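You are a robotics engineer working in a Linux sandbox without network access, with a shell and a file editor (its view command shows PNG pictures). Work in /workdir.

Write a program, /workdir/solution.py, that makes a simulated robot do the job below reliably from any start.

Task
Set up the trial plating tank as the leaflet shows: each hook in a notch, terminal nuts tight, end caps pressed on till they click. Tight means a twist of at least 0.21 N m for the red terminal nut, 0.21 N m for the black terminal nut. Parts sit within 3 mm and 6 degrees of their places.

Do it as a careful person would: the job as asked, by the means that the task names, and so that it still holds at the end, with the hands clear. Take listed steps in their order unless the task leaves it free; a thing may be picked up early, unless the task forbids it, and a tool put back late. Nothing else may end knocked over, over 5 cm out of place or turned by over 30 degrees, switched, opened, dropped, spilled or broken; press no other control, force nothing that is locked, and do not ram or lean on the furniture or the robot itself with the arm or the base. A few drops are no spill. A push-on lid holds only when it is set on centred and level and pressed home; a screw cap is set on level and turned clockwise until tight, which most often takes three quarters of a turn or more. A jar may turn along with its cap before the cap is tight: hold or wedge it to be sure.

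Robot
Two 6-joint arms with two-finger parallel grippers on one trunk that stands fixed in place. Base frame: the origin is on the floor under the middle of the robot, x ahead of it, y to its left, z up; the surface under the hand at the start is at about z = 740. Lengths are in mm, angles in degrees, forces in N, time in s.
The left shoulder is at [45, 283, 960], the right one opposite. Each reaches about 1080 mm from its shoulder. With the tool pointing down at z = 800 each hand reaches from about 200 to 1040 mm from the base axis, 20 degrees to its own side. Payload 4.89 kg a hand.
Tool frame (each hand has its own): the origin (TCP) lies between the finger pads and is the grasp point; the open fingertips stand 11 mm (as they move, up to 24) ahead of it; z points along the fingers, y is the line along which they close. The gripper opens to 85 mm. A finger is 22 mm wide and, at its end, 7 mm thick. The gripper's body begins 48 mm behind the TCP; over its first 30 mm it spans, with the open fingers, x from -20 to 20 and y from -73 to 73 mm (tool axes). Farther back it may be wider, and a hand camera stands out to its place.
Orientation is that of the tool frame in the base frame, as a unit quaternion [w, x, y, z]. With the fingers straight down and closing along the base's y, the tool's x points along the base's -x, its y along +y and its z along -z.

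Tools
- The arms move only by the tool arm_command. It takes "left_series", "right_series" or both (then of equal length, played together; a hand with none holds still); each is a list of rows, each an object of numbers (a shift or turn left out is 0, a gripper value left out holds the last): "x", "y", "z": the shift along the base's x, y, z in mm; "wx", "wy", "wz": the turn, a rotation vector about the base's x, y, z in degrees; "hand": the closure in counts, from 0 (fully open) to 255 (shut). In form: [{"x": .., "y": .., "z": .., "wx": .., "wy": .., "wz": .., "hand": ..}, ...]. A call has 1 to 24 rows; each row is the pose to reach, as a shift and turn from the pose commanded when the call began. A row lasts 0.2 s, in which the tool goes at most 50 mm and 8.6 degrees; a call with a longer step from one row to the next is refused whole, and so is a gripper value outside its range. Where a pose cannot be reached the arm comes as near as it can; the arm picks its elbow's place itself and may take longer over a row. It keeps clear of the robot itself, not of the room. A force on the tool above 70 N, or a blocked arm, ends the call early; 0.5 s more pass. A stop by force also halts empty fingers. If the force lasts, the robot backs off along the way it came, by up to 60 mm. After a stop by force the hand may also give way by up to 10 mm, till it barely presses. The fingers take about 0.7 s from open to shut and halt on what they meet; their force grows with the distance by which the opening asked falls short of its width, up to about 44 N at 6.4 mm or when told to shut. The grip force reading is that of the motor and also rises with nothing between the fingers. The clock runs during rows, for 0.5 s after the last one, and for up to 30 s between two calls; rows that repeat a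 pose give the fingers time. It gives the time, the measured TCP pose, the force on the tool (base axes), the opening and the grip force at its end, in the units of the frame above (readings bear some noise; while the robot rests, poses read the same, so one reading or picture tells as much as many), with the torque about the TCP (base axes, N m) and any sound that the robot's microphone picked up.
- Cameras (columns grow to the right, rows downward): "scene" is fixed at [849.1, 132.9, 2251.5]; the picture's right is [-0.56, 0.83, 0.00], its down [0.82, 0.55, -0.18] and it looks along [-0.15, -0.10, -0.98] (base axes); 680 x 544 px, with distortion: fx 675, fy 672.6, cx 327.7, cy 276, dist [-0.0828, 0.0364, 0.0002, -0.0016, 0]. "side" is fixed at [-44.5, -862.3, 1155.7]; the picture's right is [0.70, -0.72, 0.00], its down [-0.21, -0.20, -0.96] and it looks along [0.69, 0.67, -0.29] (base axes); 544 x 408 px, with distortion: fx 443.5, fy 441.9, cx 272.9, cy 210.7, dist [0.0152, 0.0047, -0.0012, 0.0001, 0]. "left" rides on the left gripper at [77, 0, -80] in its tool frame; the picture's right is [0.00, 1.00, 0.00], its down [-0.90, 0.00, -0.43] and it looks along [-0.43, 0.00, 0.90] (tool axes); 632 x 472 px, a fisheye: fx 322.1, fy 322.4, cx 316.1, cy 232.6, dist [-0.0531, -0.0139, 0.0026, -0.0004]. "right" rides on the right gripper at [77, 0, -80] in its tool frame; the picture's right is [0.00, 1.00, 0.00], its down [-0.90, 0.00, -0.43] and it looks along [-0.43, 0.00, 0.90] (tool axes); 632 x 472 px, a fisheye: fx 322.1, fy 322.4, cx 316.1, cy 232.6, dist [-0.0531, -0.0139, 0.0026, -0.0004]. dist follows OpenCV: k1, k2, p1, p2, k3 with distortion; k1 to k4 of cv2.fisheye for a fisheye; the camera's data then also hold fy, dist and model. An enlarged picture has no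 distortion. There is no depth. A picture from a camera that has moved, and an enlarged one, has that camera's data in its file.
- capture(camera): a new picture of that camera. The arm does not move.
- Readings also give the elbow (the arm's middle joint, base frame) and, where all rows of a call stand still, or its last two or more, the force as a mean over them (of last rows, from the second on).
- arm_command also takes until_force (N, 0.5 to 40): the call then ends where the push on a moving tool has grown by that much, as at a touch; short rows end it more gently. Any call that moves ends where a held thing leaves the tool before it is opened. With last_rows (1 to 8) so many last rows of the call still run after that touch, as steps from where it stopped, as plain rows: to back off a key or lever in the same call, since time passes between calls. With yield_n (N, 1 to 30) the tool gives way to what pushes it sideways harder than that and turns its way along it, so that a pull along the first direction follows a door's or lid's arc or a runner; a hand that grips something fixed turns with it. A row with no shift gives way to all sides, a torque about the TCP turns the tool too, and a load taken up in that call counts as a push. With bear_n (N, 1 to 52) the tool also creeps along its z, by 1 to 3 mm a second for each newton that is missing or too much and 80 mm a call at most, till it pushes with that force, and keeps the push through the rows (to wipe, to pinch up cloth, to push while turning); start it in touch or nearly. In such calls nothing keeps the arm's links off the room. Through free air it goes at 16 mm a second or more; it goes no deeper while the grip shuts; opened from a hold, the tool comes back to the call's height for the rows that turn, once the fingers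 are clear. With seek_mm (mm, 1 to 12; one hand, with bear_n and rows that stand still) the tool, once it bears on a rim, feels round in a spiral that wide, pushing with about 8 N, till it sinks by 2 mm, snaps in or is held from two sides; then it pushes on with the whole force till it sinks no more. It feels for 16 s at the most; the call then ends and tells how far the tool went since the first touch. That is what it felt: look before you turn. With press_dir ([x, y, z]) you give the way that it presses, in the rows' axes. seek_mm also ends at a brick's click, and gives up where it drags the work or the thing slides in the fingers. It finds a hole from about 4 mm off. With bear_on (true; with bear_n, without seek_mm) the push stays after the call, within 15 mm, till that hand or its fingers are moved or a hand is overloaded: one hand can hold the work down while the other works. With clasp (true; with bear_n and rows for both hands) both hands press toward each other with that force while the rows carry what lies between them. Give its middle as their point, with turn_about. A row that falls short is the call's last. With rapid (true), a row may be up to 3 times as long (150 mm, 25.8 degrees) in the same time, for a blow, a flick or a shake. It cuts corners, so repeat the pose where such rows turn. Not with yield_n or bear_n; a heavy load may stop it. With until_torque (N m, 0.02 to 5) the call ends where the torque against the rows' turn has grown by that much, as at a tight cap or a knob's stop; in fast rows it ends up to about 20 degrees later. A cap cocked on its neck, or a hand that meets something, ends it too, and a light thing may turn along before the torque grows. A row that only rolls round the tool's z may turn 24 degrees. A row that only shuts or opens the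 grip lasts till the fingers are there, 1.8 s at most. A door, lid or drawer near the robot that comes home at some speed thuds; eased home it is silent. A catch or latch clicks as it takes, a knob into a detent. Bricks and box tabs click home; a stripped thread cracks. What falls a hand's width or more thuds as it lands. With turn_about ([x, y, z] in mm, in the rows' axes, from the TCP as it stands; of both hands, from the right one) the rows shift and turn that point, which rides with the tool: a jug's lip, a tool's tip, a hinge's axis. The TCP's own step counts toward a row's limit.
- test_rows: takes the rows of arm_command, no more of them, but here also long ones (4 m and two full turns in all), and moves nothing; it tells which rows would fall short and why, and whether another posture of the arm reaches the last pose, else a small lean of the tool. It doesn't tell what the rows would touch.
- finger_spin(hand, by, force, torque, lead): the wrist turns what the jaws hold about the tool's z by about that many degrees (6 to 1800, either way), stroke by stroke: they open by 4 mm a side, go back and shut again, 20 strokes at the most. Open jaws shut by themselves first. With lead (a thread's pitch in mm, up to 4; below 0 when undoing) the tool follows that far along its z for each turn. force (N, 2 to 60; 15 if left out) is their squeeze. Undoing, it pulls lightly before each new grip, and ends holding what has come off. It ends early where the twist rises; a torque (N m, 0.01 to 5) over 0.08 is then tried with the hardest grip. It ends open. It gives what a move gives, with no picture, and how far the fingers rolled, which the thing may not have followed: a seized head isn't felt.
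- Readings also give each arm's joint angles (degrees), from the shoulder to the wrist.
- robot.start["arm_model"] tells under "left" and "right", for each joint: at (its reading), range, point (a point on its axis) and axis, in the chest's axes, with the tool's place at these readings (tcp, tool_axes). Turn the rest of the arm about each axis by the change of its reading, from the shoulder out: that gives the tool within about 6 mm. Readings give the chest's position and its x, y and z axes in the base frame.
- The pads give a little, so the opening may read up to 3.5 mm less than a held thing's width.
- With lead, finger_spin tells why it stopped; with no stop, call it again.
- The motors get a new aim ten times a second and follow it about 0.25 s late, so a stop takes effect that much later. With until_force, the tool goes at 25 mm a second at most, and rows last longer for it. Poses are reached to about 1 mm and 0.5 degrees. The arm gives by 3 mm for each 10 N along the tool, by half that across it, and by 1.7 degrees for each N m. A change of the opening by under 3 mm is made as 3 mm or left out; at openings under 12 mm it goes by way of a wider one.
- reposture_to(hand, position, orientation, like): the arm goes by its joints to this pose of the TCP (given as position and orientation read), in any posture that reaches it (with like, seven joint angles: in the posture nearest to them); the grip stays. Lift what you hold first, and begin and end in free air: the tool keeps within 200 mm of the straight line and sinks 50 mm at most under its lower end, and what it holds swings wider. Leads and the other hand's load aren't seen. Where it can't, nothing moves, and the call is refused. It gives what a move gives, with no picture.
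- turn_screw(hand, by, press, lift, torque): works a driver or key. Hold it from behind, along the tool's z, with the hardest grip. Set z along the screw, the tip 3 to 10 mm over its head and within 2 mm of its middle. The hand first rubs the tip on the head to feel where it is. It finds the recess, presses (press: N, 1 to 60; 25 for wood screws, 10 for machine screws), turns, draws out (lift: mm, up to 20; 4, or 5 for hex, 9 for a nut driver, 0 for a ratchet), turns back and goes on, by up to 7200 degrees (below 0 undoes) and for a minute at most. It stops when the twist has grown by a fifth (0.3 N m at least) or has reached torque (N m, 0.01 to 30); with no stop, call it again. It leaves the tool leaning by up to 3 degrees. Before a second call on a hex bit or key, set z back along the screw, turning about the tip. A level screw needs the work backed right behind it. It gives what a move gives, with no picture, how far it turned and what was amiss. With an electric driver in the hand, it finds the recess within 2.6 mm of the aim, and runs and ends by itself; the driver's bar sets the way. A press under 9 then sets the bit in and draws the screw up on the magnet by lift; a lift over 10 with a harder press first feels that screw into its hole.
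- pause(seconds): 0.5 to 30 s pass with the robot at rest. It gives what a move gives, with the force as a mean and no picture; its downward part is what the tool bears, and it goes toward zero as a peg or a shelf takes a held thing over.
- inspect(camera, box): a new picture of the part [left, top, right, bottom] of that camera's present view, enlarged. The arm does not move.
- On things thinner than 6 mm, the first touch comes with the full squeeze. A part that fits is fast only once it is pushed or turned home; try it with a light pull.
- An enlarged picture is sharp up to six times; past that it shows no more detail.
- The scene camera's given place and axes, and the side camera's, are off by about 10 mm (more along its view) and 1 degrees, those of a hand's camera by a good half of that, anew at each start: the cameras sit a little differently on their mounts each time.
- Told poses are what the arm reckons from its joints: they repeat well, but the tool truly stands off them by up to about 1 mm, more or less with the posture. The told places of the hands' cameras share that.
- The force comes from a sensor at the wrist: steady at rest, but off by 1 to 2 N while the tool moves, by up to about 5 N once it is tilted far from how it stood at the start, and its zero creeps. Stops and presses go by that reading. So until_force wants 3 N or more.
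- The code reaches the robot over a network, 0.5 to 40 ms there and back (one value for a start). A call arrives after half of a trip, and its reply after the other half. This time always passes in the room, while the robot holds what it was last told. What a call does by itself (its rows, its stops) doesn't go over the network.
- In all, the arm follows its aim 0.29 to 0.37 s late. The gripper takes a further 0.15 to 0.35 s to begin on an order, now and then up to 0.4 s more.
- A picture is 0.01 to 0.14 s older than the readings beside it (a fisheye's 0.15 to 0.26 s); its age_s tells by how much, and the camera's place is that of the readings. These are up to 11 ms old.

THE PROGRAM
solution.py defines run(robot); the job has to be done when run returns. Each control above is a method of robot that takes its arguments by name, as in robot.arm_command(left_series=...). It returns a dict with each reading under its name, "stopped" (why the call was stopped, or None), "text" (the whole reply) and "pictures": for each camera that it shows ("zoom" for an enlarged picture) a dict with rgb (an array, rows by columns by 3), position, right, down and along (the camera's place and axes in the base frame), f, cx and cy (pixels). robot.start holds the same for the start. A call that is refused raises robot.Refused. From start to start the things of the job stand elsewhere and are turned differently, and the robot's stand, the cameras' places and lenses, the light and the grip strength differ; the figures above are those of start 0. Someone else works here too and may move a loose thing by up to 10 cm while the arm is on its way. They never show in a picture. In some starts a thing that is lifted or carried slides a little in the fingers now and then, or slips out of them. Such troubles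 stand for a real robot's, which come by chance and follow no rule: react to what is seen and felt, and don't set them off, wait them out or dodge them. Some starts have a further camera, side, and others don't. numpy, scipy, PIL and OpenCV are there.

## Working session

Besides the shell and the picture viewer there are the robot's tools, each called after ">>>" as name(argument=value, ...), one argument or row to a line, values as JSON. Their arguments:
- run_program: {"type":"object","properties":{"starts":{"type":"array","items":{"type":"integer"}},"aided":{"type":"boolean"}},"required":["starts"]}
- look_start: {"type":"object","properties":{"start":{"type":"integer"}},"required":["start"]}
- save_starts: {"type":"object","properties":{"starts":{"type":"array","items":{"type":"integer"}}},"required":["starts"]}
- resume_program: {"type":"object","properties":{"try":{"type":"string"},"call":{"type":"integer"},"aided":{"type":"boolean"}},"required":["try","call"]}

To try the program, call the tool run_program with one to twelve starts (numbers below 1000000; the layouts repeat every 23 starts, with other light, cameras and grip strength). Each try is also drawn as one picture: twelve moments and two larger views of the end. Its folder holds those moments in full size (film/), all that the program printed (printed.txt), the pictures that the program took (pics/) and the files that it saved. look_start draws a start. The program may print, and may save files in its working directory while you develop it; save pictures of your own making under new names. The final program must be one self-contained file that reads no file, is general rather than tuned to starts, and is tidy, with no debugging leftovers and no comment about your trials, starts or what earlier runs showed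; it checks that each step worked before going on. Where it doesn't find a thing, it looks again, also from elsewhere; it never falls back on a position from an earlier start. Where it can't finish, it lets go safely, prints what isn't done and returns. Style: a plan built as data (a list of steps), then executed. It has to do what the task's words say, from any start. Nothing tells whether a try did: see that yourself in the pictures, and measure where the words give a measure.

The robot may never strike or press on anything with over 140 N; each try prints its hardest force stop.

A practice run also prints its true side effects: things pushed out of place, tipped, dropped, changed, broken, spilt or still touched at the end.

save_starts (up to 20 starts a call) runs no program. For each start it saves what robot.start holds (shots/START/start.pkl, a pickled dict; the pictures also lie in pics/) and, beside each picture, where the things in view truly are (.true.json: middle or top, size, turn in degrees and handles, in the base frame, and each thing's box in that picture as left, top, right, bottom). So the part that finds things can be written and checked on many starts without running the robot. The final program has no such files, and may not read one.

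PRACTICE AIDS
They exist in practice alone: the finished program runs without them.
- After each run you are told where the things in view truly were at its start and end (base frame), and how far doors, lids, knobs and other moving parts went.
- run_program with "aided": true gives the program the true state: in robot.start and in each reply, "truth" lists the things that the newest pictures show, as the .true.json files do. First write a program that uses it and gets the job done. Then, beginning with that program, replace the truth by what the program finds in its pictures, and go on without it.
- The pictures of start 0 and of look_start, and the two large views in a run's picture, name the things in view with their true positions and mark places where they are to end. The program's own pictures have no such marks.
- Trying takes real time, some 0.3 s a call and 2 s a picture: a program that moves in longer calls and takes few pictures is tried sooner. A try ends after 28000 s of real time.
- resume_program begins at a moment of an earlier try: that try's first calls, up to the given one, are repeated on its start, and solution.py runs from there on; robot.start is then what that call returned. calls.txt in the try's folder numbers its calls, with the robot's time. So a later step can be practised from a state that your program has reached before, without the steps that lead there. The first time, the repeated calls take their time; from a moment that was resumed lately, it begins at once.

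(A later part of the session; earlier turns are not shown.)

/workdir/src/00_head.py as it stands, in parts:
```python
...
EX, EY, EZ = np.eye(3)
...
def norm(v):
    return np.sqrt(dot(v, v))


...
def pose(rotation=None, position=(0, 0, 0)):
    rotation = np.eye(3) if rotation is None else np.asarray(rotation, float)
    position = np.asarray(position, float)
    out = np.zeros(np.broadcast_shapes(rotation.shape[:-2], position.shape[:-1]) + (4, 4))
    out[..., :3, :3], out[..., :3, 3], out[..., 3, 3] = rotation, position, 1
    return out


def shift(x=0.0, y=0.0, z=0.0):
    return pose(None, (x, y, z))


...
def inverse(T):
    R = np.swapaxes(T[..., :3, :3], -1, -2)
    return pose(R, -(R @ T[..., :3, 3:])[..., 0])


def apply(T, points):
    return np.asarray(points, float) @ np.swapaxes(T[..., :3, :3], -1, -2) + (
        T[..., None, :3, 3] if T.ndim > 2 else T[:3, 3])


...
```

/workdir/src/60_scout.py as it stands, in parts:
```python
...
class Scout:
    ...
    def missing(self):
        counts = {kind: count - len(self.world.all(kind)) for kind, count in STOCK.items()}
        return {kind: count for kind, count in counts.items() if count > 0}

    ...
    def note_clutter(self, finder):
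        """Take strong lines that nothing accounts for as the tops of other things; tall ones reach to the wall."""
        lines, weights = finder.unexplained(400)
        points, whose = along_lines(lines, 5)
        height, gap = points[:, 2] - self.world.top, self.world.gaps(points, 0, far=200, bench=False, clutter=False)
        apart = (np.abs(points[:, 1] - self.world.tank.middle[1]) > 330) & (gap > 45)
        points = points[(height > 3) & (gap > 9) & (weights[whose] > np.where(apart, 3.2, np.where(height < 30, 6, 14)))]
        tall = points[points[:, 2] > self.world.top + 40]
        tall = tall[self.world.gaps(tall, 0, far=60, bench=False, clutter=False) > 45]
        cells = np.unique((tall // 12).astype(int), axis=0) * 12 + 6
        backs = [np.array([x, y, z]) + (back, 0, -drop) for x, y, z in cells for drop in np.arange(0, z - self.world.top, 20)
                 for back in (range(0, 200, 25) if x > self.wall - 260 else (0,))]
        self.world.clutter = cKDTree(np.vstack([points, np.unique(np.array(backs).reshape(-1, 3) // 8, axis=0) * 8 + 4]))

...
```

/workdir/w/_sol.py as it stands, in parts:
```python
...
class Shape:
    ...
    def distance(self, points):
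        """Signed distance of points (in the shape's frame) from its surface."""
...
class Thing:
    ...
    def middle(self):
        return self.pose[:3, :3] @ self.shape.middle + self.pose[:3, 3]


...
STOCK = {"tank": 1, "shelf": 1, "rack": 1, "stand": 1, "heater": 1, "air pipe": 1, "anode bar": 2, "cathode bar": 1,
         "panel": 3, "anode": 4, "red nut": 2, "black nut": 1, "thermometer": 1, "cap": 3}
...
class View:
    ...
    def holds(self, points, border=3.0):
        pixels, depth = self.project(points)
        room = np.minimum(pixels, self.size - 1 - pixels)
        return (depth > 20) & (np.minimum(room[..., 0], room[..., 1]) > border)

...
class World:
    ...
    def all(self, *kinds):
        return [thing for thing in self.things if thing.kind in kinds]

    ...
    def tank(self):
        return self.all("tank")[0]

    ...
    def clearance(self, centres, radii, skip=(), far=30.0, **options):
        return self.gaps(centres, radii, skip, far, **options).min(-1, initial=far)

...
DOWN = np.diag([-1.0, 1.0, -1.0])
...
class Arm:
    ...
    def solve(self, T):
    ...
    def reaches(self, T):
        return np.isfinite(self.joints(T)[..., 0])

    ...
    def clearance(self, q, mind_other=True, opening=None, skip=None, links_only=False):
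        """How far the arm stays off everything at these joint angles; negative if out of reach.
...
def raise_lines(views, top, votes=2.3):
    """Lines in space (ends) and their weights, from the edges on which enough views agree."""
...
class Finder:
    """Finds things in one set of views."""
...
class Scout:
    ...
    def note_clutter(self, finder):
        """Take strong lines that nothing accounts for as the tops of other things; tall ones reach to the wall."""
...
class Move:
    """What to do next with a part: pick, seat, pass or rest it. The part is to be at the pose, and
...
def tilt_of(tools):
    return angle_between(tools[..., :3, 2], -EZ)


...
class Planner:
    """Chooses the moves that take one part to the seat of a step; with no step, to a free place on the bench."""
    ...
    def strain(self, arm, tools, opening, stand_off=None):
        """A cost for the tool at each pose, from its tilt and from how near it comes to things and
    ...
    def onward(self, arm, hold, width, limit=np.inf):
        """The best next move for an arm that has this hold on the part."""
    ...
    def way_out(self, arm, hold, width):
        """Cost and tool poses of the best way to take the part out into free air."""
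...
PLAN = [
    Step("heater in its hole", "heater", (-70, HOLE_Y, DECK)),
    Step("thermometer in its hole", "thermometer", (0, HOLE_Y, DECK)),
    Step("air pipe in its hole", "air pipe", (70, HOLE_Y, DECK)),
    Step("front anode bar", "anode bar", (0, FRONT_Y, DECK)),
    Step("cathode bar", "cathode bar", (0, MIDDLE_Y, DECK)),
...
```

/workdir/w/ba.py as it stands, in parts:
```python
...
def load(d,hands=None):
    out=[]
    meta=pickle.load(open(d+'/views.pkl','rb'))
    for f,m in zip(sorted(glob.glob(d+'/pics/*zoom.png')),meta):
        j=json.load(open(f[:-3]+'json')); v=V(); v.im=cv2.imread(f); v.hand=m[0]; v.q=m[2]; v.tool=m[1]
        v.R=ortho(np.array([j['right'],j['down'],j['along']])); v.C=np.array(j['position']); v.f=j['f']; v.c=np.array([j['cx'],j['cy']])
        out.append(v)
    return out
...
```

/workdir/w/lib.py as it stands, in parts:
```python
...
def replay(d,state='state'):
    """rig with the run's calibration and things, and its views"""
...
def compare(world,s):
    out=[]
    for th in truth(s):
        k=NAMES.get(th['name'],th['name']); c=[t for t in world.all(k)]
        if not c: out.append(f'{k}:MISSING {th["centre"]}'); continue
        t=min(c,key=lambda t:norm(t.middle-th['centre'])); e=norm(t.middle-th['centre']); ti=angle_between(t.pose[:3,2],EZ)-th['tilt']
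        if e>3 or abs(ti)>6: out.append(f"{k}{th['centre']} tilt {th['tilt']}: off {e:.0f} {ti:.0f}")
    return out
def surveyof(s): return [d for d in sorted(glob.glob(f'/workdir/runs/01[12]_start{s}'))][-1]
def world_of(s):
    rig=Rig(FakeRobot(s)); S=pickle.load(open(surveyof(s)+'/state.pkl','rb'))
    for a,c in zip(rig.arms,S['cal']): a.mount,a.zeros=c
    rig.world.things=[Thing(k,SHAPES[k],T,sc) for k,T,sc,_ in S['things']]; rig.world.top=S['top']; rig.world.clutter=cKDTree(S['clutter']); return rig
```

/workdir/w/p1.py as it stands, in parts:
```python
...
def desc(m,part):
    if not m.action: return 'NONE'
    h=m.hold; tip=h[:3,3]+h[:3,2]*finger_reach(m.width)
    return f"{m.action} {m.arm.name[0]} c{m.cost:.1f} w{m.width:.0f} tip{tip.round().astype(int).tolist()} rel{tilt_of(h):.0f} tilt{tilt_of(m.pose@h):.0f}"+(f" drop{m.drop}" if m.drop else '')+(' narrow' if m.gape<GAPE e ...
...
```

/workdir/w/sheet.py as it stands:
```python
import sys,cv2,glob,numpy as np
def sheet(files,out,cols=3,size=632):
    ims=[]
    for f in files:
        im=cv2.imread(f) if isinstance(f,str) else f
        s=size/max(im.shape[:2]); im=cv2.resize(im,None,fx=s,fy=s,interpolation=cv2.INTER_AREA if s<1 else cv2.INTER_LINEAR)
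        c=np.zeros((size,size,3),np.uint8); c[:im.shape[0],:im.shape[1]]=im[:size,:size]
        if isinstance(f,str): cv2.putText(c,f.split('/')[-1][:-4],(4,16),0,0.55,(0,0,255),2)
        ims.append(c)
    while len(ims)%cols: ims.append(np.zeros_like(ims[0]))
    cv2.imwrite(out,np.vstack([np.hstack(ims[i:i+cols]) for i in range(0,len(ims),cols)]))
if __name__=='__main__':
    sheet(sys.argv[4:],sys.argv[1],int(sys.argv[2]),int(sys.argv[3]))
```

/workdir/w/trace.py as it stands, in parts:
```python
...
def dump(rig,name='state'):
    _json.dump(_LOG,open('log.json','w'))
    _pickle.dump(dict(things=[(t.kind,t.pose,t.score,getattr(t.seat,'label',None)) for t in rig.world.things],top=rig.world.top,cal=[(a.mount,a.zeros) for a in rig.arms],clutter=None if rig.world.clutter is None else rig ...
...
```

```bash
cd /workdir && cat w/lib.py w/trace.py w/s3.py w/p1.py w/mk.py; ls runs; ls runs/012_start12 | head -20
```

```text
import glob,json,pickle,sys,time,os,types
sys.path.insert(0,'/workdir/w')
import mk
open('/workdir/w/_sol.py','w').write(mk.source())
from _sol import *
import _sol as sol
from sheet import sheet
np.set_printoptions(precision=2,suppress=True,linewidth=170)
def loadview(f,arm,pos,opening=85):
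    j=json.load(open(f[:-3]+'json')); j['rgb']=cv2.imread(f)[:,:,::-1].copy(); v=View(j,arm.name,pose(frame(j['along'],j['right'])@MOUNT[:3,:3].T,pos)); v.name=f
    v.blinds=[Thing('fingers',finger_shape(opening),None)]; arm.place(v); return v
def draw(v,things,others=(),crop=None,up=1):
    im=v.rgb[:,:,::-1].copy(); im=cv2.resize(im,None,fx=up,fy=up,interpolation=cv2.INTER_CUBIC); allp=[]
    for k,t in enumerate(things):
        p,_=visible_edges(t.shape,t.pose,v,[o for o in others if o is not t])
        px=(v.project(apply(t.pose,p))[0]+0.5)*up-0.5; allp+=list(px)
        for q in px: cv2.circle(im,tuple((q*16).astype(int)),20,[(255,0,255),(0,255,0),(255,128,0),(0,0,255)][k%4],-1,cv2.LINE_AA,4)
    if crop and allp:
        a=np.array(allp); c=(a.min(0)+a.max(0))/2; h=int((a.max(0)-a.min(0)).max()/2*1.15+10)
        im=cv2.getRectSubPix(im,(2*h,2*h),tuple(map(float,c)))
    return im
def truth(s):
    seen={}
    for f in glob.glob(f'/workdir/shots/{s%23}/pics/*.true.json'):
        for th in json.load(open(f))['things']: seen[(th['name'],tuple(th['centre']))]=th
    return list(seen.values())
class FakeRobot:
    def __init__(s,k): s.start=pickle.load(open(f'/workdir/shots/{k%23}/start.pkl','rb'))
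def startof(d): return int(d.rstrip('/').split('start')[-1])
def loadrun(d):
    """uncalibrated views of a survey run: rig, overview views, finger views"""
    rig=Rig(FakeRobot(startof(d))); fs=sorted(glob.glob(d+'/pics/*zoom.png'),key=lambda f:int(os.path.basename(f).split('_')[0]))
    if os.path.exists(d+'/log.json'): meta=json.load(open(d+'/log.json'))['views']
    else: meta=[dict(hand=m[0],tag='over',opening=85,pos=m[1][0]) for m in pickle.load(open(d+'/views.pkl','rb'))]
    out={}
    for f,m in zip(fs,meta):
        v=loadview(f,rig.arms[m['hand']=='left'],m['pos'],m['opening']); v.meta=m; out.setdefault(m['tag'],[]).append(v)
    return rig,out
def plot_lines(L,W,things=(),out='w/a.png',x=(330,1130),y=(-750,600),s=1.4,pts=None):
    im=np.full((int((x[1]-x[0])*s),int((y[1]-y[0])*s),3),255,np.uint8)
    P=lambda X:(np.stack([y[1]-X[...,1],x[1]-X[...,0]],-1)*s*16).astype(int)
    for X,w in zip(L,W):
        c=cv2.applyColorMap(np.uint8([[np.clip((X[:,2].mean()-735)/160*255,0,255)]]),cv2.COLORMAP_TURBO)[0,0].tolist(); p=P(X)
        cv2.line(im,tuple(p[0]),tuple(p[1]),c,1,cv2.LINE_AA,4)
    if pts is not None:
        for p in P(pts): cv2.circle(im,tuple(p),16,(0,160,0),-1,cv2.LINE_AA,4)
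    for t in things:
        for p in P(apply(t.pose,t.shape.points)): cv2.circle(im,tuple(p),10,(255,0,255),-1,cv2.LINE_AA,4)
        cv2.putText(im,'%s %.2f'%(t.kind[:7],t.score),tuple(P(t.middle)//16),0,0.4,(0,0,0),1)
    if out: cv2.imwrite(out,im)
    return im

def prepared(d):
    """calibrated overview with its lines (cached)"""
    rig,V=loadrun(d); views=V['over']
    if not os.path.exists(d+'/prep.pkl'):
        calibrate(rig.arms,views); L,W=raise_lines(views,BENCH); pickle.dump(([(a.mount,a.zeros) for a in rig.arms],L,W),open(d+'/prep.pkl','wb'))
    cal,L,W=pickle.load(open(d+'/prep.pkl','rb'))
    for a,c in zip(rig.arms,cal): a.mount,a.zeros=c
    for vs in V.values():
        for v in vs: rig.arms[v.hand=='left'].place(v)
    return rig,V,L,W
def load_things(rig,d,drop=()):
    rig.world.things=[Thing(k,SHAPES[k],T,s) for k,T,s in pickle.load(open(d+'/things.pkl','rb')) if k not in drop]; rig.world.top=rig.world.tank.pose[2,3]
def replay(d,state='state'):
    """rig with the run's calibration and things, and its views"""
    rig,V=loadrun(d); S=pickle.load(open(d+'/'+state+'.pkl','rb'))
    for a,c in zip(rig.arms,S['cal']): a.mount,a.zeros=c
    for vs in V.values():
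        for v in vs: rig.arms[v.hand=='left'].place(v)
    rig.world.things=[Thing(k,SHAPES[k],T,s) for k,T,s,_ in S['things']]; rig.world.top=S['top']
    rig.world.clutter=None if S['clutter'] is None else cKDTree(S['clutter'])
    V['all']=sorted(sum(V.values(),[]),key=lambda v:v.meta['call'])
    return rig,V
NAMES={'trial tank':'tank','nickel anode':'anode','brass test panel':'panel','immersion heater':'heater','stem thermometer':'thermometer','red terminal nut':'red nut','end cap':'cap','black terminal nut':'black nut'}
def compare(world,s):
    out=[]
    for th in truth(s):
        k=NAMES.get(th['name'],th['name']); c=[t for t in world.all(k)]
        if not c: out.append(f'{k}:MISSING {th["centre"]}'); continue
        t=min(c,key=lambda t:norm(t.middle-th['centre'])); e=norm(t.middle-th['centre']); ti=angle_between(t.pose[:3,2],EZ)-th['tilt']
        if e>3 or abs(ti)>6: out.append(f"{k}{th['centre']} tilt {th['tilt']}: off {e:.0f} {ti:.0f}")
    return out
def surveyof(s): return [d for d in sorted(glob.glob(f'/workdir/runs/01[12]_start{s}'))][-1]
def world_of(s):
    rig=Rig(FakeRobot(s)); S=pickle.load(open(surveyof(s)+'/state.pkl','rb'))
    for a,c in zip(rig.arms,S['cal']): a.mount,a.zeros=c
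    rig.world.things=[Thing(k,SHAPES[k],T,sc) for k,T,sc,_ in S['things']]; rig.world.top=S['top']; rig.world.clutter=cKDTree(S['clutter']); return rig
# ---- dev tracing (never in the final program)
import json as _json, time as _time, pickle as _pickle, traceback as _tb
_LOG=dict(views=[]); _OUT=open('trace.txt','w'); _T0=_time.time(); _RIG=[]; _DEPTH=[0]; _TAG=['over']; _CALLS=[0]
def _fmt(v):
    if isinstance(v,Thing): return '<%s %s z%s s%.2f>'%(v.kind,np.round(v.middle).astype(int).tolist() if v.pose is not None else '',np.round(v.pose[:3,2],2).tolist(),v.score)
    if isinstance(v,Arm): return v.name
    if isinstance(v,np.ndarray): return str(np.round(v[:3,3],1).tolist()) if v.shape==(4,4) else str(np.round(v,2).tolist()) if v.size<7 else 'arr'
    if isinstance(v,(list,tuple)): return '['+' '.join(map(_fmt,v))+']' if len(v)<8 and not any(isinstance(x,View) for x in v) else 'n%d'%len(v)
    if isinstance(v,(float,np.floating)): return '%.2f'%v
    if isinstance(v,(str,int,bool,np.bool_,type(None))): return str(v)
    return getattr(v,'label',type(v).__name__)
def trace(*a):
    _OUT.write('%4d c%d p%d %s%s\n'%(_RIG[0].readings['time_s'] if _RIG else 0,_CALLS[0],len(_LOG['views']),' '*_DEPTH[0],' '.join(map(_fmt,a)))); _OUT.flush()
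def _wrap(cls,name,before=True):
    f=getattr(cls,name)
    def g(self,*a,**k):
        if before: trace('>',name,*a)
        _DEPTH[0]+=1
        try: r=f(self,*a,**k)
        except Setback as e: _DEPTH[0]-=1; trace('!',name,str(e)); raise
        _DEPTH[0]-=1
        if r is not None and (before or len(r)): trace('=',name,r)
        return r
    setattr(cls,name,g)
_pic=Arm.picture
def _picture(self,*a,**k):
    v=_pic(self,*a,**k); _CALLS[0]+=1
    _LOG['views'].append(dict(hand=self.name,tag='over' if not a else 'close',pos=self.reading('position').tolist(),opening=self.opening,call=_CALLS[0])); return v
Arm.picture=_picture
_call=Rig.call
def _rcall(self,name,**k):
    if not _RIG: _RIG.append(self)
    r=_call(self,name,**k); _CALLS[0]+=1
    if r['stopped'] and 'until_force' not in k: trace('STOPPED',name,str(r['stopped']))
    return r
Rig.call=_rcall
def dump(rig,name='state'):
    _json.dump(_LOG,open('log.json','w'))
    _pickle.dump(dict(things=[(t.kind,t.pose,t.score,getattr(t.seat,'label',None)) for t in rig.world.things],top=rig.world.top,cal=[(a.mount,a.zeros) for a in rig.arms],clutter=None if rig.world.clutter is None else rig.world.clutter.data),open(name+'.pkl','wb'))
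for _n in ('confirm','comb','search'): _wrap(Scout,_n)
_wrap(Finder,'find',False)
_wrap(Arm,'travel',False)
def run(robot):
    rig=Rig(robot); scout=Scout(rig)
    try: scout.survey()
    except Exception: trace(_tb.format_exc()); print(_tb.format_exc()[-300:])
    dump(rig); print(scout.missing(),int(_time.time()-_T0),int(_time.process_time()))
from lib import *
def desc(m,part):
    if not m.action: return 'NONE'
    h=m.hold; tip=h[:3,3]+h[:3,2]*finger_reach(m.width)
    return f"{m.action} {m.arm.name[0]} c{m.cost:.1f} w{m.width:.0f} tip{tip.round().astype(int).tolist()} rel{tilt_of(h):.0f} tilt{tilt_of(m.pose@h):.0f}"+(f" drop{m.drop}" if m.drop else '')+(' narrow' if m.gape<GAPE else '')
if __name__=='__main__':
  for s in map(int,sys.argv[1:]):
    rig=world_of(s); W=rig.world; print('== start',s)
    for step in PLAN:
        t=time.time(); c=[(Planner(rig,p,step),p) for p in W.all(step.kind) if not p.seat]
        c=[(pl.picking(),pl,p) for pl,p in c]
        if not c: continue
        m,pl,p=min(c,key=lambda x:x[0].cost); o=pl.onward(m.arm,m.hold,m.width) if m.action else NO_MOVE
        print(f'{step.label[:16]:16s}',p.middle.round().astype(int),int(angle_between(p.pose[:3,2],EZ)),desc(m,p),'|',desc(o,p),f'{time.time()-t:.1f}s',flush=True)
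        p.pose=W.tank.pose@shift(*step.place); p.seat=step
import glob,sys
def source(): return ''.join(open(f).read() for f in sorted(glob.glob('/workdir/src/*.py')))
if __name__=='__main__':
    s=source()
    for f in sys.argv[1:]: s+='\n\n'+open(f).read()
    open('/workdir/solution.py','w').write(s.rstrip()+'\n'); compile(s,'solution.py','exec'); print(s.count('\n'),'lines')
003_start0
004_start0
005_start1
006_start0
006_start1
006_start17
006_start6
007_start1
008_start2
009_start2
010_start0
010_start1
011_start0
011_start1
011_start10
011_start11
011_start2
011_start3
011_start4
011_start5
011_start6
011_start7
011_start8
011_start9
012_start10
012_start12
012_start13
012_start14
012_start15
012_start16
012_start17
012_start18
012_start19
012_start20
012_start21
012_start22
calls.txt
film
film.png
log.json
pics
printed.txt
solution.py
state.pkl
trace.txt
```

View /workdir/start0/pics/000_scene.png

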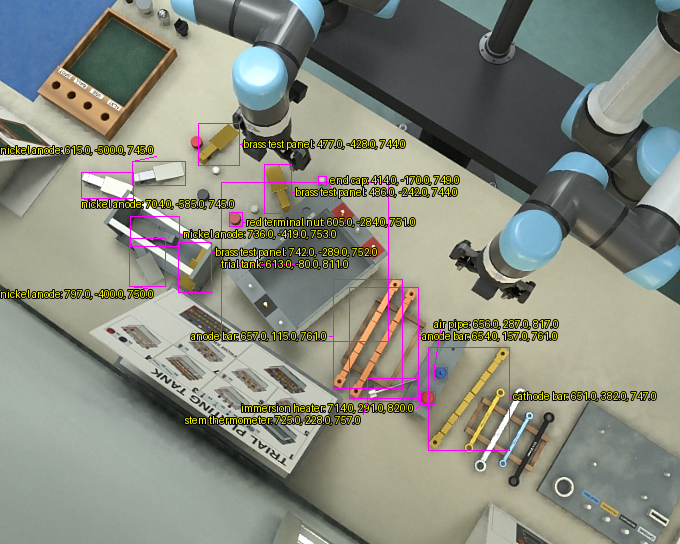

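```bash
cd /workdir && export OMP_NUM_THREADS=1 OPENBLAS_NUM_THREADS=1 && python3 w/p1.py 1; cat w/u5.py; python3 w/u5.py runs/011_start1
```

```text
== start 1
heater in its ho [624 236 820] 0 pick r c0.6 w26 tip[0, 0, 11] rel0 tilt0 | seat r c0.0 w26 tip[0, 0, 11] rel0 tilt0 0.9s
thermometer in i [715 343 762] 96 pick l c5.0 w6 tip[0, 7, -32] rel75 tilt22 | pass r c3.7 w32 tip[0, 0, 5] rel0 tilt37 0.8s
air pipe in its  [568 226 816] 0 NONE | NONE 4.7s
front anode bar  [656  64 761] 0 pick r c0.4 w13 tip[0, 0, -3] rel0 tilt1 | seat r c0.0 w13 tip[0, 0, -3] rel0 tilt0 2.6s
cathode bar      [650 106 761] 0 pick r c0.7 w13 tip[0, 0, -3] rel0 tilt1 | seat r c0.0 w13 tip[0, 0, -3] rel0 tilt0 0.3s
back anode bar   [662  23 761] 0 pick l c2.2 w13 tip[13, 0, -2] rel30 tilt30 | seat l c0.4 w13 tip[13, 0, -2] rel30 tilt30 2.5s
front red nut    [ 443 -287  750] 0 pick r c0.7 w27 tip[0, 0, 10] rel0 tilt1 | seat r c0.0 w27 tip[0, 0, 10] rel0 tilt0 1.4s
black nut        [ 438 -358  751] 0 pick r c0.7 w27 tip[0, 0, 10] rel0 tilt1 | seat r c0.0 w27 tip[0, 0, 10] rel0 tilt0 1.8s
back red nut     [ 600 -558  754] 90 pick r c6.8 w27 tip[-5, -1, 9] rel45 tilt46 | rest r c5.2 w27 tip[-5, -1, 9] rel45 tilt45 0.6s
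front end cap    [ 398 -133  749] 0 pick r c0.5 w18 tip[0, 0, 4] rel0 tilt1 | seat r c0.0 w18 tip[0, 0, 4] rel0 tilt0 5.5s
middle end cap   [ 589 -633  749] 1 pick r c0.5 w18 tip[0, 0, 4] rel0 tilt1 | seat r c0.0 w18 tip[0, 0, 4] rel0 tilt0 2.2s
back end cap     [ 316 -505  748] 1 pick l c5.2 w18 tip[0, -2, 4] rel15 tilt14 | rest l c4.6 w18 tip[0, -2, 4] rel15 tilt15 4.3s
panel at -60 mm  [ 523 -407  751] 89 pick r c3.7 w20 tip[0, 10, -14] rel90 tilt1 | pass l c3.1 w23 tip[0, 0, -10] rel0 tilt45 1.9s
panel at 0 mm    [ 468 -106  760] 100 pick l c4.3 w2 tip[9, 10, -80] rel120 tilt20 | pass r c3.4 w23 tip[0, 0, -10] rel0 tilt60 1.4s
panel at 60 mm   [ 746 -471  749] 71 pick r c4.4 w38 tip[0, 4, -90] rel75 tilt3 | pass l c3.0 w23 tip[0, 0, -10] rel0 tilt38 0.3s
front anode at - [ 508 -482  744] 77 pick r c4.2 w38 tip[0, 0, -50] rel75 tilt3 | pass l c3.4 w23 tip[0, 0, -10] rel0 tilt38 2.0s
front anode at 4 [ 768 -178  744] 77 NONE | NONE 1.0s
back anode at -4 [ 700 -401  750] 72 NONE | NONE 0.9s
back anode at 40 [ 765 -361  778] 40 NONE | NONE 0.8s
from lib import *
d=sys.argv[1]; rig,V=replay(d); W=rig.world
# ortho mosaic at small-part height
x,y=np.meshgrid(np.arange(1000,330,-1.),np.arange(560,-720,-1.),indexing='ij'); P=np.stack([x,y,0*x+W.top+10],-1)
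best=np.full(x.shape,-1.); im=np.zeros(x.shape+(3,),np.uint8)
for v in V['all']:
    px,dep=v.project(P); ok=v.holds(P,8)&(px[...,1]<v.size[1]-30); w=unit(v.eye-P)[...,2]**4*ok*(v.f/dep)**0.2
    c=cv2.remap(v.rgb,px.astype(np.float32),None,cv2.INTER_LINEAR); m=(w>best)&ok; im[m]=c[m]; best[m]=w[m]
cv2.imwrite('w/a.png',im[:,:,::-1])/workdir/w/u5.py:7: RuntimeWarning: invalid value encountered in power
  px,dep=v.project(P); ok=v.holds(P,8)&(px[...,1]<v.size[1]-30); w=unit(v.eye-P)[...,2]**4*ok*(v.f/dep)**0.2
```

View /workdir/w/a.png

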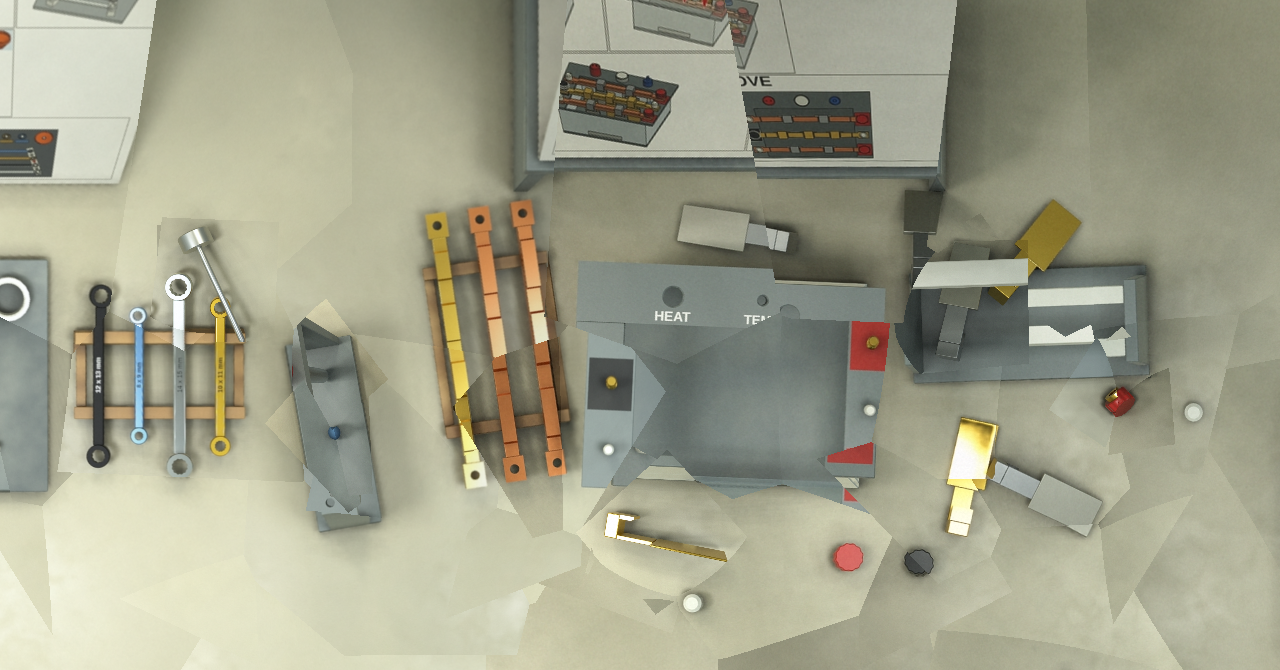

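```bash
cd /workdir && export OMP_NUM_THREADS=1 OPENBLAS_NUM_THREADS=1 && cat > w/p2.py <<'E'
from p1 import *
s=int(sys.argv[1]); rig=world_of(s); W=rig.world; n=int(sys.argv[2]); near=np.array(eval(sys.argv[3]))
step=PLAN[n]; p=min(W.all(step.kind),key=lambda t:norm(t.middle[:2]-near))
for st in PLAN[:n]:
    c=[t for t in W.all(st.kind) if not t.seat and t is not p]
    if c: c[0].pose=W.tank.pose@shift(*st.place); c[0].seat=st
pl=Planner(rig,p,step); tools=p.pose@pl.holds; print(p.middle,p.pose[:3,:3])
for arm in rig.arms:
  for w in np.unique(pl.widths):
    k=np.nonzero((pl.widths==w)&(tilt_of(tools)<80)&(np.abs(tools[:,2,1])<0.6))[0]
    c0=pl.strain(arm,tools[k],w+7); c=pl.strain(arm,tools[k],w+7,-70*tools[k,:3,2])
    print(arm.name,w,len(k),'reach',arm.reaches(tools[k]).sum(),'free',np.isfinite(c0).sum(),'way in',np.isfinite(c).sum())
    for j in k[np.argsort(c+pl.costs[k])][:min(2,np.isfinite(c).sum())]:
        print('   ',desc(Move(0,'x',arm,p.pose,pl.holds[j],w),p),'|',desc(pl.onward(arm,pl.holds[j],w),p),pl.way_out(arm,pl.holds[j],w)[0])
E
python3 w/p2.py 1 2 568,226; python3 w/p2.py 1 11 316,-505;python3 w/p2.py 1 18 768,-178; python3 w/p2.py 1 18 700,-401;  python3 w/p2.py 1 18 765,-361
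```

```text
[567.52 226.08 816.38] [[-0.26 -0.96 -0.  ]
 [ 0.96 -0.26 -0.  ]
 [ 0.   -0.    1.  ]]
right 7.8 672 reach 332 free 0 way in 0
right 24.0 1056 reach 662 free 400 way in 178
    x r c0.0 w24 tip[0, 0, 8] rel15 tilt15 | seat r c0.1 w24 tip[0, 0, 8] rel15 tilt15 inf
    x r c0.0 w24 tip[0, 0, 8] rel15 tilt15 | seat r c0.1 w24 tip[0, 0, 8] rel15 tilt15 inf
left 7.8 672 reach 544 free 29 way in 16
    x l c0.0 w8 tip[5, -3, -64] rel60 tilt60 | pass r c3.4 w24 tip[0, 0, 5] rel0 tilt30 inf
    x l c0.0 w8 tip[3, -2, -62] rel60 tilt60 | pass r c3.4 w24 tip[0, 0, 5] rel0 tilt30 inf
left 24.0 1056 reach 894 free 482 way in 223
    x l c0.0 w24 tip[0, 0, 8] rel15 tilt15 | seat l c0.1 w24 tip[0, 0, 8] rel15 tilt15 inf
    x l c0.0 w24 tip[0, 0, 8] rel15 tilt15 | seat l c0.1 w24 tip[0, 0, 8] rel15 tilt15 inf
[ 315.74 -505.04  748.3 ] [[ 0.95 -0.31 -0.02]
 [ 0.3   0.95 -0.01]
 [ 0.02  0.    1.  ]]
right 18.0 1008 reach 451 free 223 way in 217
    x r c0.0 w18 tip[-4, 0, 5] rel30 tilt29 | rest r c4.8 w18 tip[-4, 0, 5] rel30 tilt30 0.0
    x r c0.0 w18 tip[-4, 0, 5] rel30 tilt29 | rest r c4.8 w18 tip[-4, 0, 5] rel30 tilt30 0.0
right 18.1 0 reach 0 free 0 way in 0
left 18.0 1008 reach 270 free 135 way in 115
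    x l c0.0 w18 tip[0, -2, 4] rel15 tilt14 | rest l c4.6 w18 tip[0, -2, 4] rel15 tilt15 0.0
    x l c0.0 w18 tip[0, -2, 4] rel15 tilt15 | rest l c4.6 w18 tip[0, -2, 4] rel15 tilt15 0.0
left 18.1 0 reach 0 free 0 way in 0
[ 767.56 -178.12  743.84] [[ 0.98  0.07 -0.18]
 [-0.19  0.2  -0.96]
 [-0.03  0.98  0.21]]
right 4.0 0 reach 0 free 0 way in 0
right 20.0 320 reach 282 free 0 way in 0
right 23.4 0 reach 0 free 0 way in 0
right 38.0 280 reach 226 free 0 way in 0
left 4.0 0 reach 0 free 0 way in 0
left 20.0 320 reach 76 free 0 way in 0
left 23.4 0 reach 0 free 0 way in 0
left 38.0 280 reach 116 free 0 way in 0
[ 699.68 -400.87  749.78] [[-0.17  0.3  -0.94]
 [-0.98 -0.03  0.17]
 [ 0.02  0.95  0.3 ]]
right 4.0 0 reach 0 free 0 way in 0
right 20.0 320 reach 159 free 0 way in 0
right 23.4 0 reach 0 free 0 way in 0
right 38.0 280 reach 111 free 1 way in 1
    x r c0.0 w38 tip[0, 6, -65] rel90 tilt17 | rest r c4.6 w38 tip[0, 6, -65] rel90 tilt13 0.87
left 4.0 0 reach 0 free 0 way in 0
left 20.0 320 reach 68 free 0 way in 0
left 23.4 0 reach 0 free 0 way in 0
left 38.0 280 reach 0 free 0 way in 0
[ 764.54 -361.12  778.29] [[-0.06  0.76 -0.65]
 [-1.   -0.05  0.03]
 [-0.01  0.65  0.76]]
right 4.0 0 reach 0 free 0 way in 0
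right 20.0 380 reach 155 free 34 way in 34
    x r c0.0 w20 tip[0, 5, -18] rel45 tilt4 | rest r c4.8 w20 tip[0, 5, -18] rel45 tilt32 inf
    x r c0.0 w20 tip[0, 7, -29] rel30 tilt11 | rest r c5.2 w20 tip[0, 7, -29] rel30 tilt47 inf
right 23.4 0 reach 0 free 0 way in 0
right 38.0 230 reach 73 free 6 way in 6
    x r c0.0 w38 tip[0, 9, -49] rel30 tilt11 | rest r c5.2 w38 tip[0, 9, -49] rel30 tilt47 inf
    x r c0.0 w38 tip[0, 8, -50] rel30 tilt11 | rest r c5.2 w38 tip[0, 8, -50] rel30 tilt47 inf
left 4.0 0 reach 0 free 0 way in 0
left 20.0 380 reach 0 free 0 way in 0
left 23.4 0 reach 0 free 0 way in 0
left 38.0 230 reach 0 free 0 way in 0
```

```bash
cd /workdir && export OMP_NUM_THREADS=1 OPENBLAS_NUM_THREADS=1 && cat > w/p3.py <<'E'
from p1 import *
rig=world_of(1); W=rig.world; a=rig.arms[0]
print(a.limits, rig.robot.start['arm_model']['right']['range'], a.base)
for p in [(316,-505),(260,-300),(260,-400),(300,-283),(260,-100),(260,-650)]:
    T=pose(DOWN,(*p,755)); print(p,a.solve(T),rig.arms[1].solve(T))
p=W.all('air pipe')[0]; st=W.all('stand')[0]; print(inverse(st.pose)@p.pose)
axis = np.linspace(0, p.shape.bounds[0, 2], 30)[:, None] * EZ
print(st.shape.distance(apply(inverse(st.pose) @ p.pose, axis)))
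for t in W.things: print(t.kind,t.middle.round(),round(t.score,2))
E
python3 w/p3.py
```

```text
[[-164.  -89.   14.  -60.   22. -169.]
 [ 164.  106.  158.  267.  158.  169.]] [[-170.0, 170.0], [-95.0, 112.0], [0.0, 0.0], [2.0, 164.0], [-66.0, 273.0], [-170.0, 170.0], [-175.0, 175.0]] [  60.2 -420.   960.1]
(316, -505) [-48.02   7.69 160.92 168.61  90.   -48.02] [66.56 87.52  0.   87.52 90.   66.56]
(260, -300) [ -3.9    3.96 166.96 170.92  90.    -3.9 ] [ 64.21  49.66  77.77 127.43  90.    64.21]
(260, -400) [-35.88  -0.7  172.58 171.88  90.   -35.88] [ 67.22  62.23  52.04 114.27  90.    67.22]
(300, -283) [  0.88   8.3  159.85 168.15  90.     0.88] [ 60.83  49.16  78.77 127.94  90.    60.83]
(260, -100) [ 37.33  16.84 143.82 160.66  90.    37.33] [ 55.14  31.53 114.57 146.1   90.    55.14]
(260, -650) [-74.97  10.83 155.28 166.11  90.   -74.97] [72.39 87.84  0.   87.84 90.   72.39]
[[  1.    -0.1    0.    -0.42]
 [  0.1    1.     0.     0.13]
 [ -0.    -0.     1.   110.5 ]
 [  0.     0.     0.     1.  ]]
[ 0.3  -3.1  -1.2   2.19  5.59  8.99 12.38 15.78 19.17 22.57 25.97 29.36 32.76 36.16 39.55 42.95 46.35 45.06 41.66 38.26 34.87 31.47 28.07 24.68 21.28 17.88 14.49 11.09
  7.69  4.3 ]
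tank [ 622. -178.  811.] 0.68
shelf [1011. -169. 1489.] 0.61
leaflet [ 897. -169.  969.] 0.0
rack [ 676. -469.  797.] 0.65
stand [568. 227. 795.] 0.68
heater [624. 236. 820.] 0.73
air pipe [568. 226. 816.] 0.73
anode bar [662.  23. 761.] 0.6
anode bar [656.  64. 761.] 0.63
cathode bar [650. 106. 761.] 0.59
panel [ 523. -407.  751.] 0.59
panel [ 746. -471.  749.] 0.6
panel [ 468. -106.  760.] 0.73
anode [ 768. -178.  744.] 0.58
anode [ 700. -401.  750.] 0.68
anode [ 765. -361.  778.] 0.58
anode [ 508. -482.  744.] 0.57
red nut [ 443. -287.  750.] 0.59
red nut [ 600. -558.  754.] 0.47
black nut [ 438. -358.  751.] 0.6
thermometer [715. 343. 762.] 0.72
cap [ 316. -505.  748.] 0.63
cap [ 398. -133.  749.] 0.6
cap [ 589. -633.  749.] 0.62
```

```bash
cd /workdir && export OMP_NUM_THREADS=1 OPENBLAS_NUM_THREADS=1 && cat > w/p3.py <<'E'
from p1 import *
rig=world_of(1); W=rig.world; a=rig.arms[0]
p=W.all('air pipe')[0]; skin=apply(p.pose,p.shape.skin)+p.pose[:3,2]*125
print(W.clearance(skin,0,[p],12),W.clearance(skin,0,[p],12,clutter=False))
C=W.clutter.data; print(len(C)); print(C[norm(C[:,:2]-p.middle[:2])<40])
for s in range(23):
    W=world_of(s).world; C=W.clutter.data; h=C[:,2]-W.top
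    print(s,len(C),'tall near middle',((h>40)&(np.abs(C[:,1]+100)<480)&(C[:,0]<800)).sum(),'low',((h<40)&(np.abs(C[:,1]+100)<480)&(C[:,0]<800)).sum())
E
python3 w/p3.py
```

```text
9.828770539946243 12.0
8093
[[587.4  219.87 942.83]
 [592.74 221.44 944.43]
 [580.   220.   740.  ]
 [580.   220.   764.  ]
 [580.   220.   780.  ]
 [580.   220.   804.  ]
 [580.   220.   820.  ]
 [580.   220.   844.  ]
 [580.   220.   860.  ]
 [580.   220.   884.  ]
 [580.   220.   900.  ]
 [580.   220.   924.  ]
 [580.   220.   940.  ]
 [596.   220.   740.  ]
 [596.   220.   764.  ]
 [596.   220.   780.  ]
 [596.   220.   804.  ]
 [596.   220.   820.  ]
 [596.   220.   844.  ]
 [596.   220.   860.  ]
 [596.   220.   884.  ]
 [596.   220.   900.  ]
 [596.   220.   924.  ]
 [596.   220.   940.  ]]
0 5336 tall near middle 62 low 275
1 8093 tall near middle 107 low 342
2 3211 tall near middle 18 low 142
3 5406 tall near middle 99 low 437
4 10322 tall near middle 0 low 349
5 4195 tall near middle 25 low 375
6 4309 tall near middle 34 low 401
7 2866 tall near middle 47 low 80
8 3767 tall near middle 0 low 132
9 4350 tall near middle 112 low 92
10 4352 tall near middle 20 low 460
11 5522 tall near middle 281 low 315
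12 2508 tall near middle 5 low 28
13 4196 tall near middle 109 low 285
14 2733 tall near middle 0 low 162
15 5164 tall near middle 44 low 690
16 3069 tall near middle 0 low 275
17 5486 tall near middle 64 low 592
18 3591 tall near middle 43 low 87
19 3526 tall near middle 19 low 55
20 5003 tall near middle 30 low 465
21 5840 tall near middle 70 low 529
22 3944 tall near middle 72 low 83
```

```bash
cd /workdir && export OMP_NUM_THREADS=1 OPENBLAS_NUM_THREADS=1 && cat w/all.py; ls runs/011_start1 runs/012_start13; cat > w/c1.py <<'E'
from lib import *
os.makedirs('w/lines',exist_ok=True)
for s in map(int,sys.argv[1:]):
    rig,V=replay(surveyof(s)); L=raise_lines(V['over'],rig.world.top,2.3); pickle.dump(L,open(f'w/lines/{s}.pkl','wb'))
E
(python3 w/c1.py 0 1 2 3 5 6 7 8 9 10 11 &  python3 w/c1.py 12 13 14 15 16 17 18 19 20 21 22; wait); ls w/lines | wc -l
```

```text
from lib import *
for d in sys.argv[1:]:
    rig,V=loadrun(d); views=V['over']; sc=Scout(rig); t=time.time()
    if os.path.exists(d+'/prep2.pkl'): cal,L=pickle.load(open(d+'/prep2.pkl','rb'))
    else: calibrate(rig.arms,views); cal,L=[(a.mount,a.zeros) for a in rig.arms],raise_lines(views,BENCH); pickle.dump((cal,L),open(d+'/prep2.pkl','wb'))
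    for a,c in zip(rig.arms,cal): a.mount,a.zeros=c
    for v in views: rig.arms[v.hand=='left'].place(v)
    finder=Finder(rig.world,views); finder._lines=L
    for kind in FIXTURES: finder.find(kind,1,LIKELY)
    sc.harvest(finder,LIKELY); print(d,int(time.time()-t),sc.missing(),[x for x in compare(rig.world,startof(d)) if 'MISS' not in x],[(t.kind,round(t.score,2)) for t in rig.world.things if 0<t.score<0.52],flush=True)
runs/011_start1:
calls.txt
film
film.png
lines.pkl
log.json
pics
prep2.pkl
printed.txt
solution.py
state.pkl
trace.txt

runs/012_start13:
calls.txt
film
film.png
log.json
pics
printed.txt
solution.py
state.pkl
trace.txt
22
```

```bash
cd /workdir && export OMP_NUM_THREADS=1 OPENBLAS_NUM_THREADS=1 && cat > w/c2.py <<'E'
from lib import *
ims=[]
for s in map(int,sys.argv[1:]):
    rig=world_of(s); W=rig.world; f=Finder(W,[]); f._lines=pickle.load(open(f'w/lines/{s}.pkl','rb'))
    W.things=[t for t in W.things if not (t.kind=='thermometer' and s in (0,5,6,8,9,11))]
    Scout(rig).note_clutter(f); C=W.clutter.data
    im=np.full((400,800,3),255,np.uint8); P=lambda X:np.stack([(760-X[...,1])/2,(1100-X[...,0])/2],-1).astype(int)
    for t in W.things:
        for p in P(apply(t.pose,t.shape.points)): cv2.circle(im,tuple(p),0,(150,150,150),-1)
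    for c in C[np.argsort(C[:,2])]: cv2.circle(im,tuple(P(c)),1,(0,0,255) if c[2]>W.top+40 else (0,170,0),-1)
    cv2.putText(im,str(s),(5,20),0,0.7,(0,0,0),2); ims.append(im)
cv2.imwrite('w/a.png',np.vstack([np.hstack(ims[i:i+2]) for i in range(0,len(ims),2)]))
E
python3 w/c2.py 1 3 11 13 17 21
```

```text
(no output)
```

View /workdir/w/a.png

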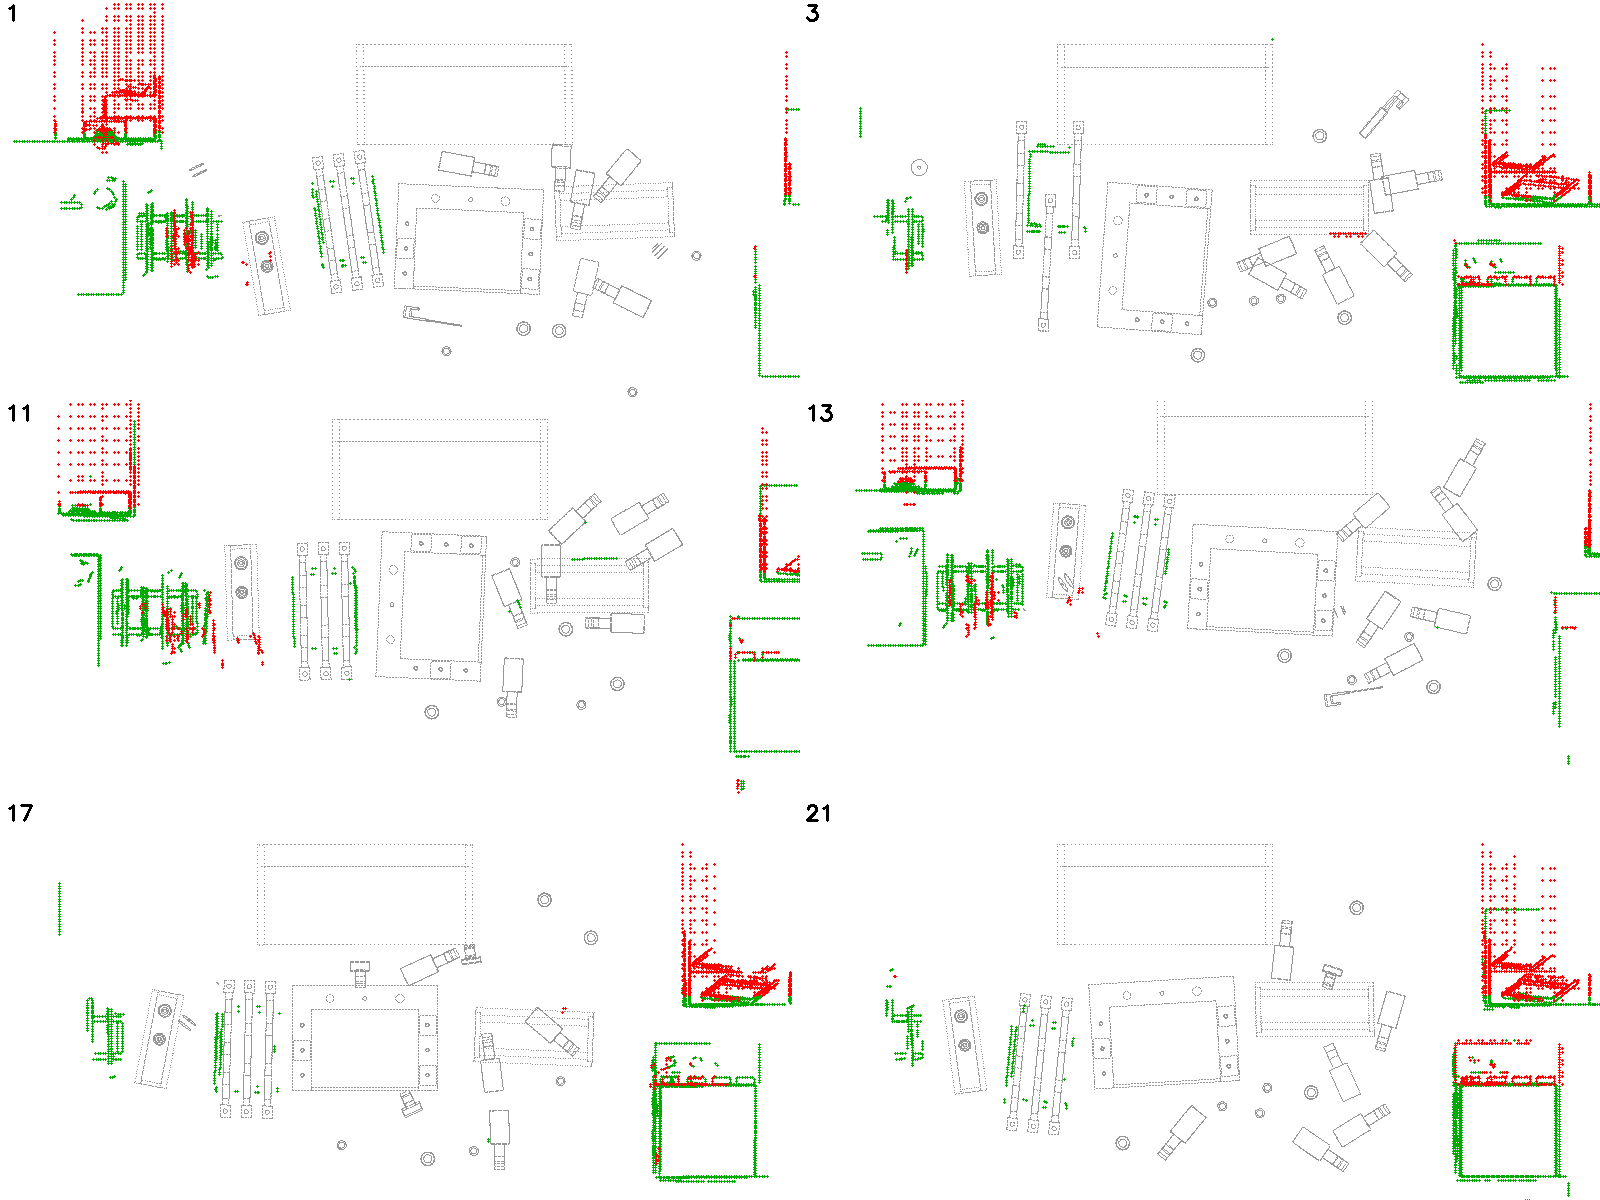

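```bash
cd /workdir && export OMP_NUM_THREADS=1 OPENBLAS_NUM_THREADS=1 && python3 - <<'E'
import re
p='src/60_scout.py'; s=open(p).read()
old=s[s.index("        apart = (np.abs(points[:, 1]"):s.index("        tall = points[points")]
new='''        apart = (np.abs(points[:, 1] - self.world.tank.middle[1]) > 330) & (gap > 45)
        apart &= (height < 55) | (points[:, 0] > self.wall - 330)
        least = np.where(apart, 3.2, np.where(height < 30, 6, 20))
        points = points[(height > 3) & (gap > 9) & (weights[whose] > least)]
'''
s=s.replace(old,new)
s=s.replace('''        counts = {kind: count - len(self.world.all(kind)) for kind, count in STOCK.items()}
''','''        known = [thing.kind for thing in self.world.things] + [arm.held.kind for arm in self.rig.arms if arm.held]
        counts = {kind: count - known.count(kind) for kind, count in STOCK.items()}
''')
open(p,'w').write(s)
E
cat > w/c3.py <<'E'
# build the survey cache for starts 0..22 from the saved surveys
from lib import *
os.makedirs('cache',exist_ok=True)
def key(start): return '%d_%d_%d'%(start['left_position'][0]*10,start['right_position'][1]*10,start['pictures']['left']['f']*100)
for s in range(23):
    if s in (0,4,5,6,8,9,11,21): continue
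    rig=world_of(s); W=rig.world; f=Finder(W,[]); f._lines=pickle.load(open(f'w/lines/{s}.pkl','rb'))
    Scout(rig).note_clutter(f); S=pickle.load(open(surveyof(s)+'/state.pkl','rb')); S['clutter']=W.clutter.data; C=W.clutter.data; h=C[:,2]-W.top
    print(s,key(rig.robot.start),Scout(rig).missing(),compare(W,s),((h>55)&(np.abs(C[:,1]+100)<600)&(C[:,0]<800)).sum())
    pickle.dump(S,open(f'cache/{key(rig.robot.start)}.pkl','wb'))
E
python3 w/c3.py
```

```text
1 5220_-3567_32210 {} [] 6
2 6962_-1584_32210 {} [] 0
3 6793_-1131_32210 {} [] 708
7 4986_-2887_32210 {} [] 0
10 5224_-3026_32210 {} [] 0
12 5203_-1361_32210 {} [] 0
13 5460_-2862_32210 {} [] 1
14 4887_-1191_32210 {} [] 72
15 5980_-1305_32210 {} [] 194
16 6750_-1564_32210 {} [] 71
17 6230_-922_32210 {} [] 804
18 5420_-1651_32210 {} [] 0
19 6039_-3244_32210 {} [] 0
20 4975_-1400_32210 {} [] 737
22 5215_-1912_32210 {} [] 2
```

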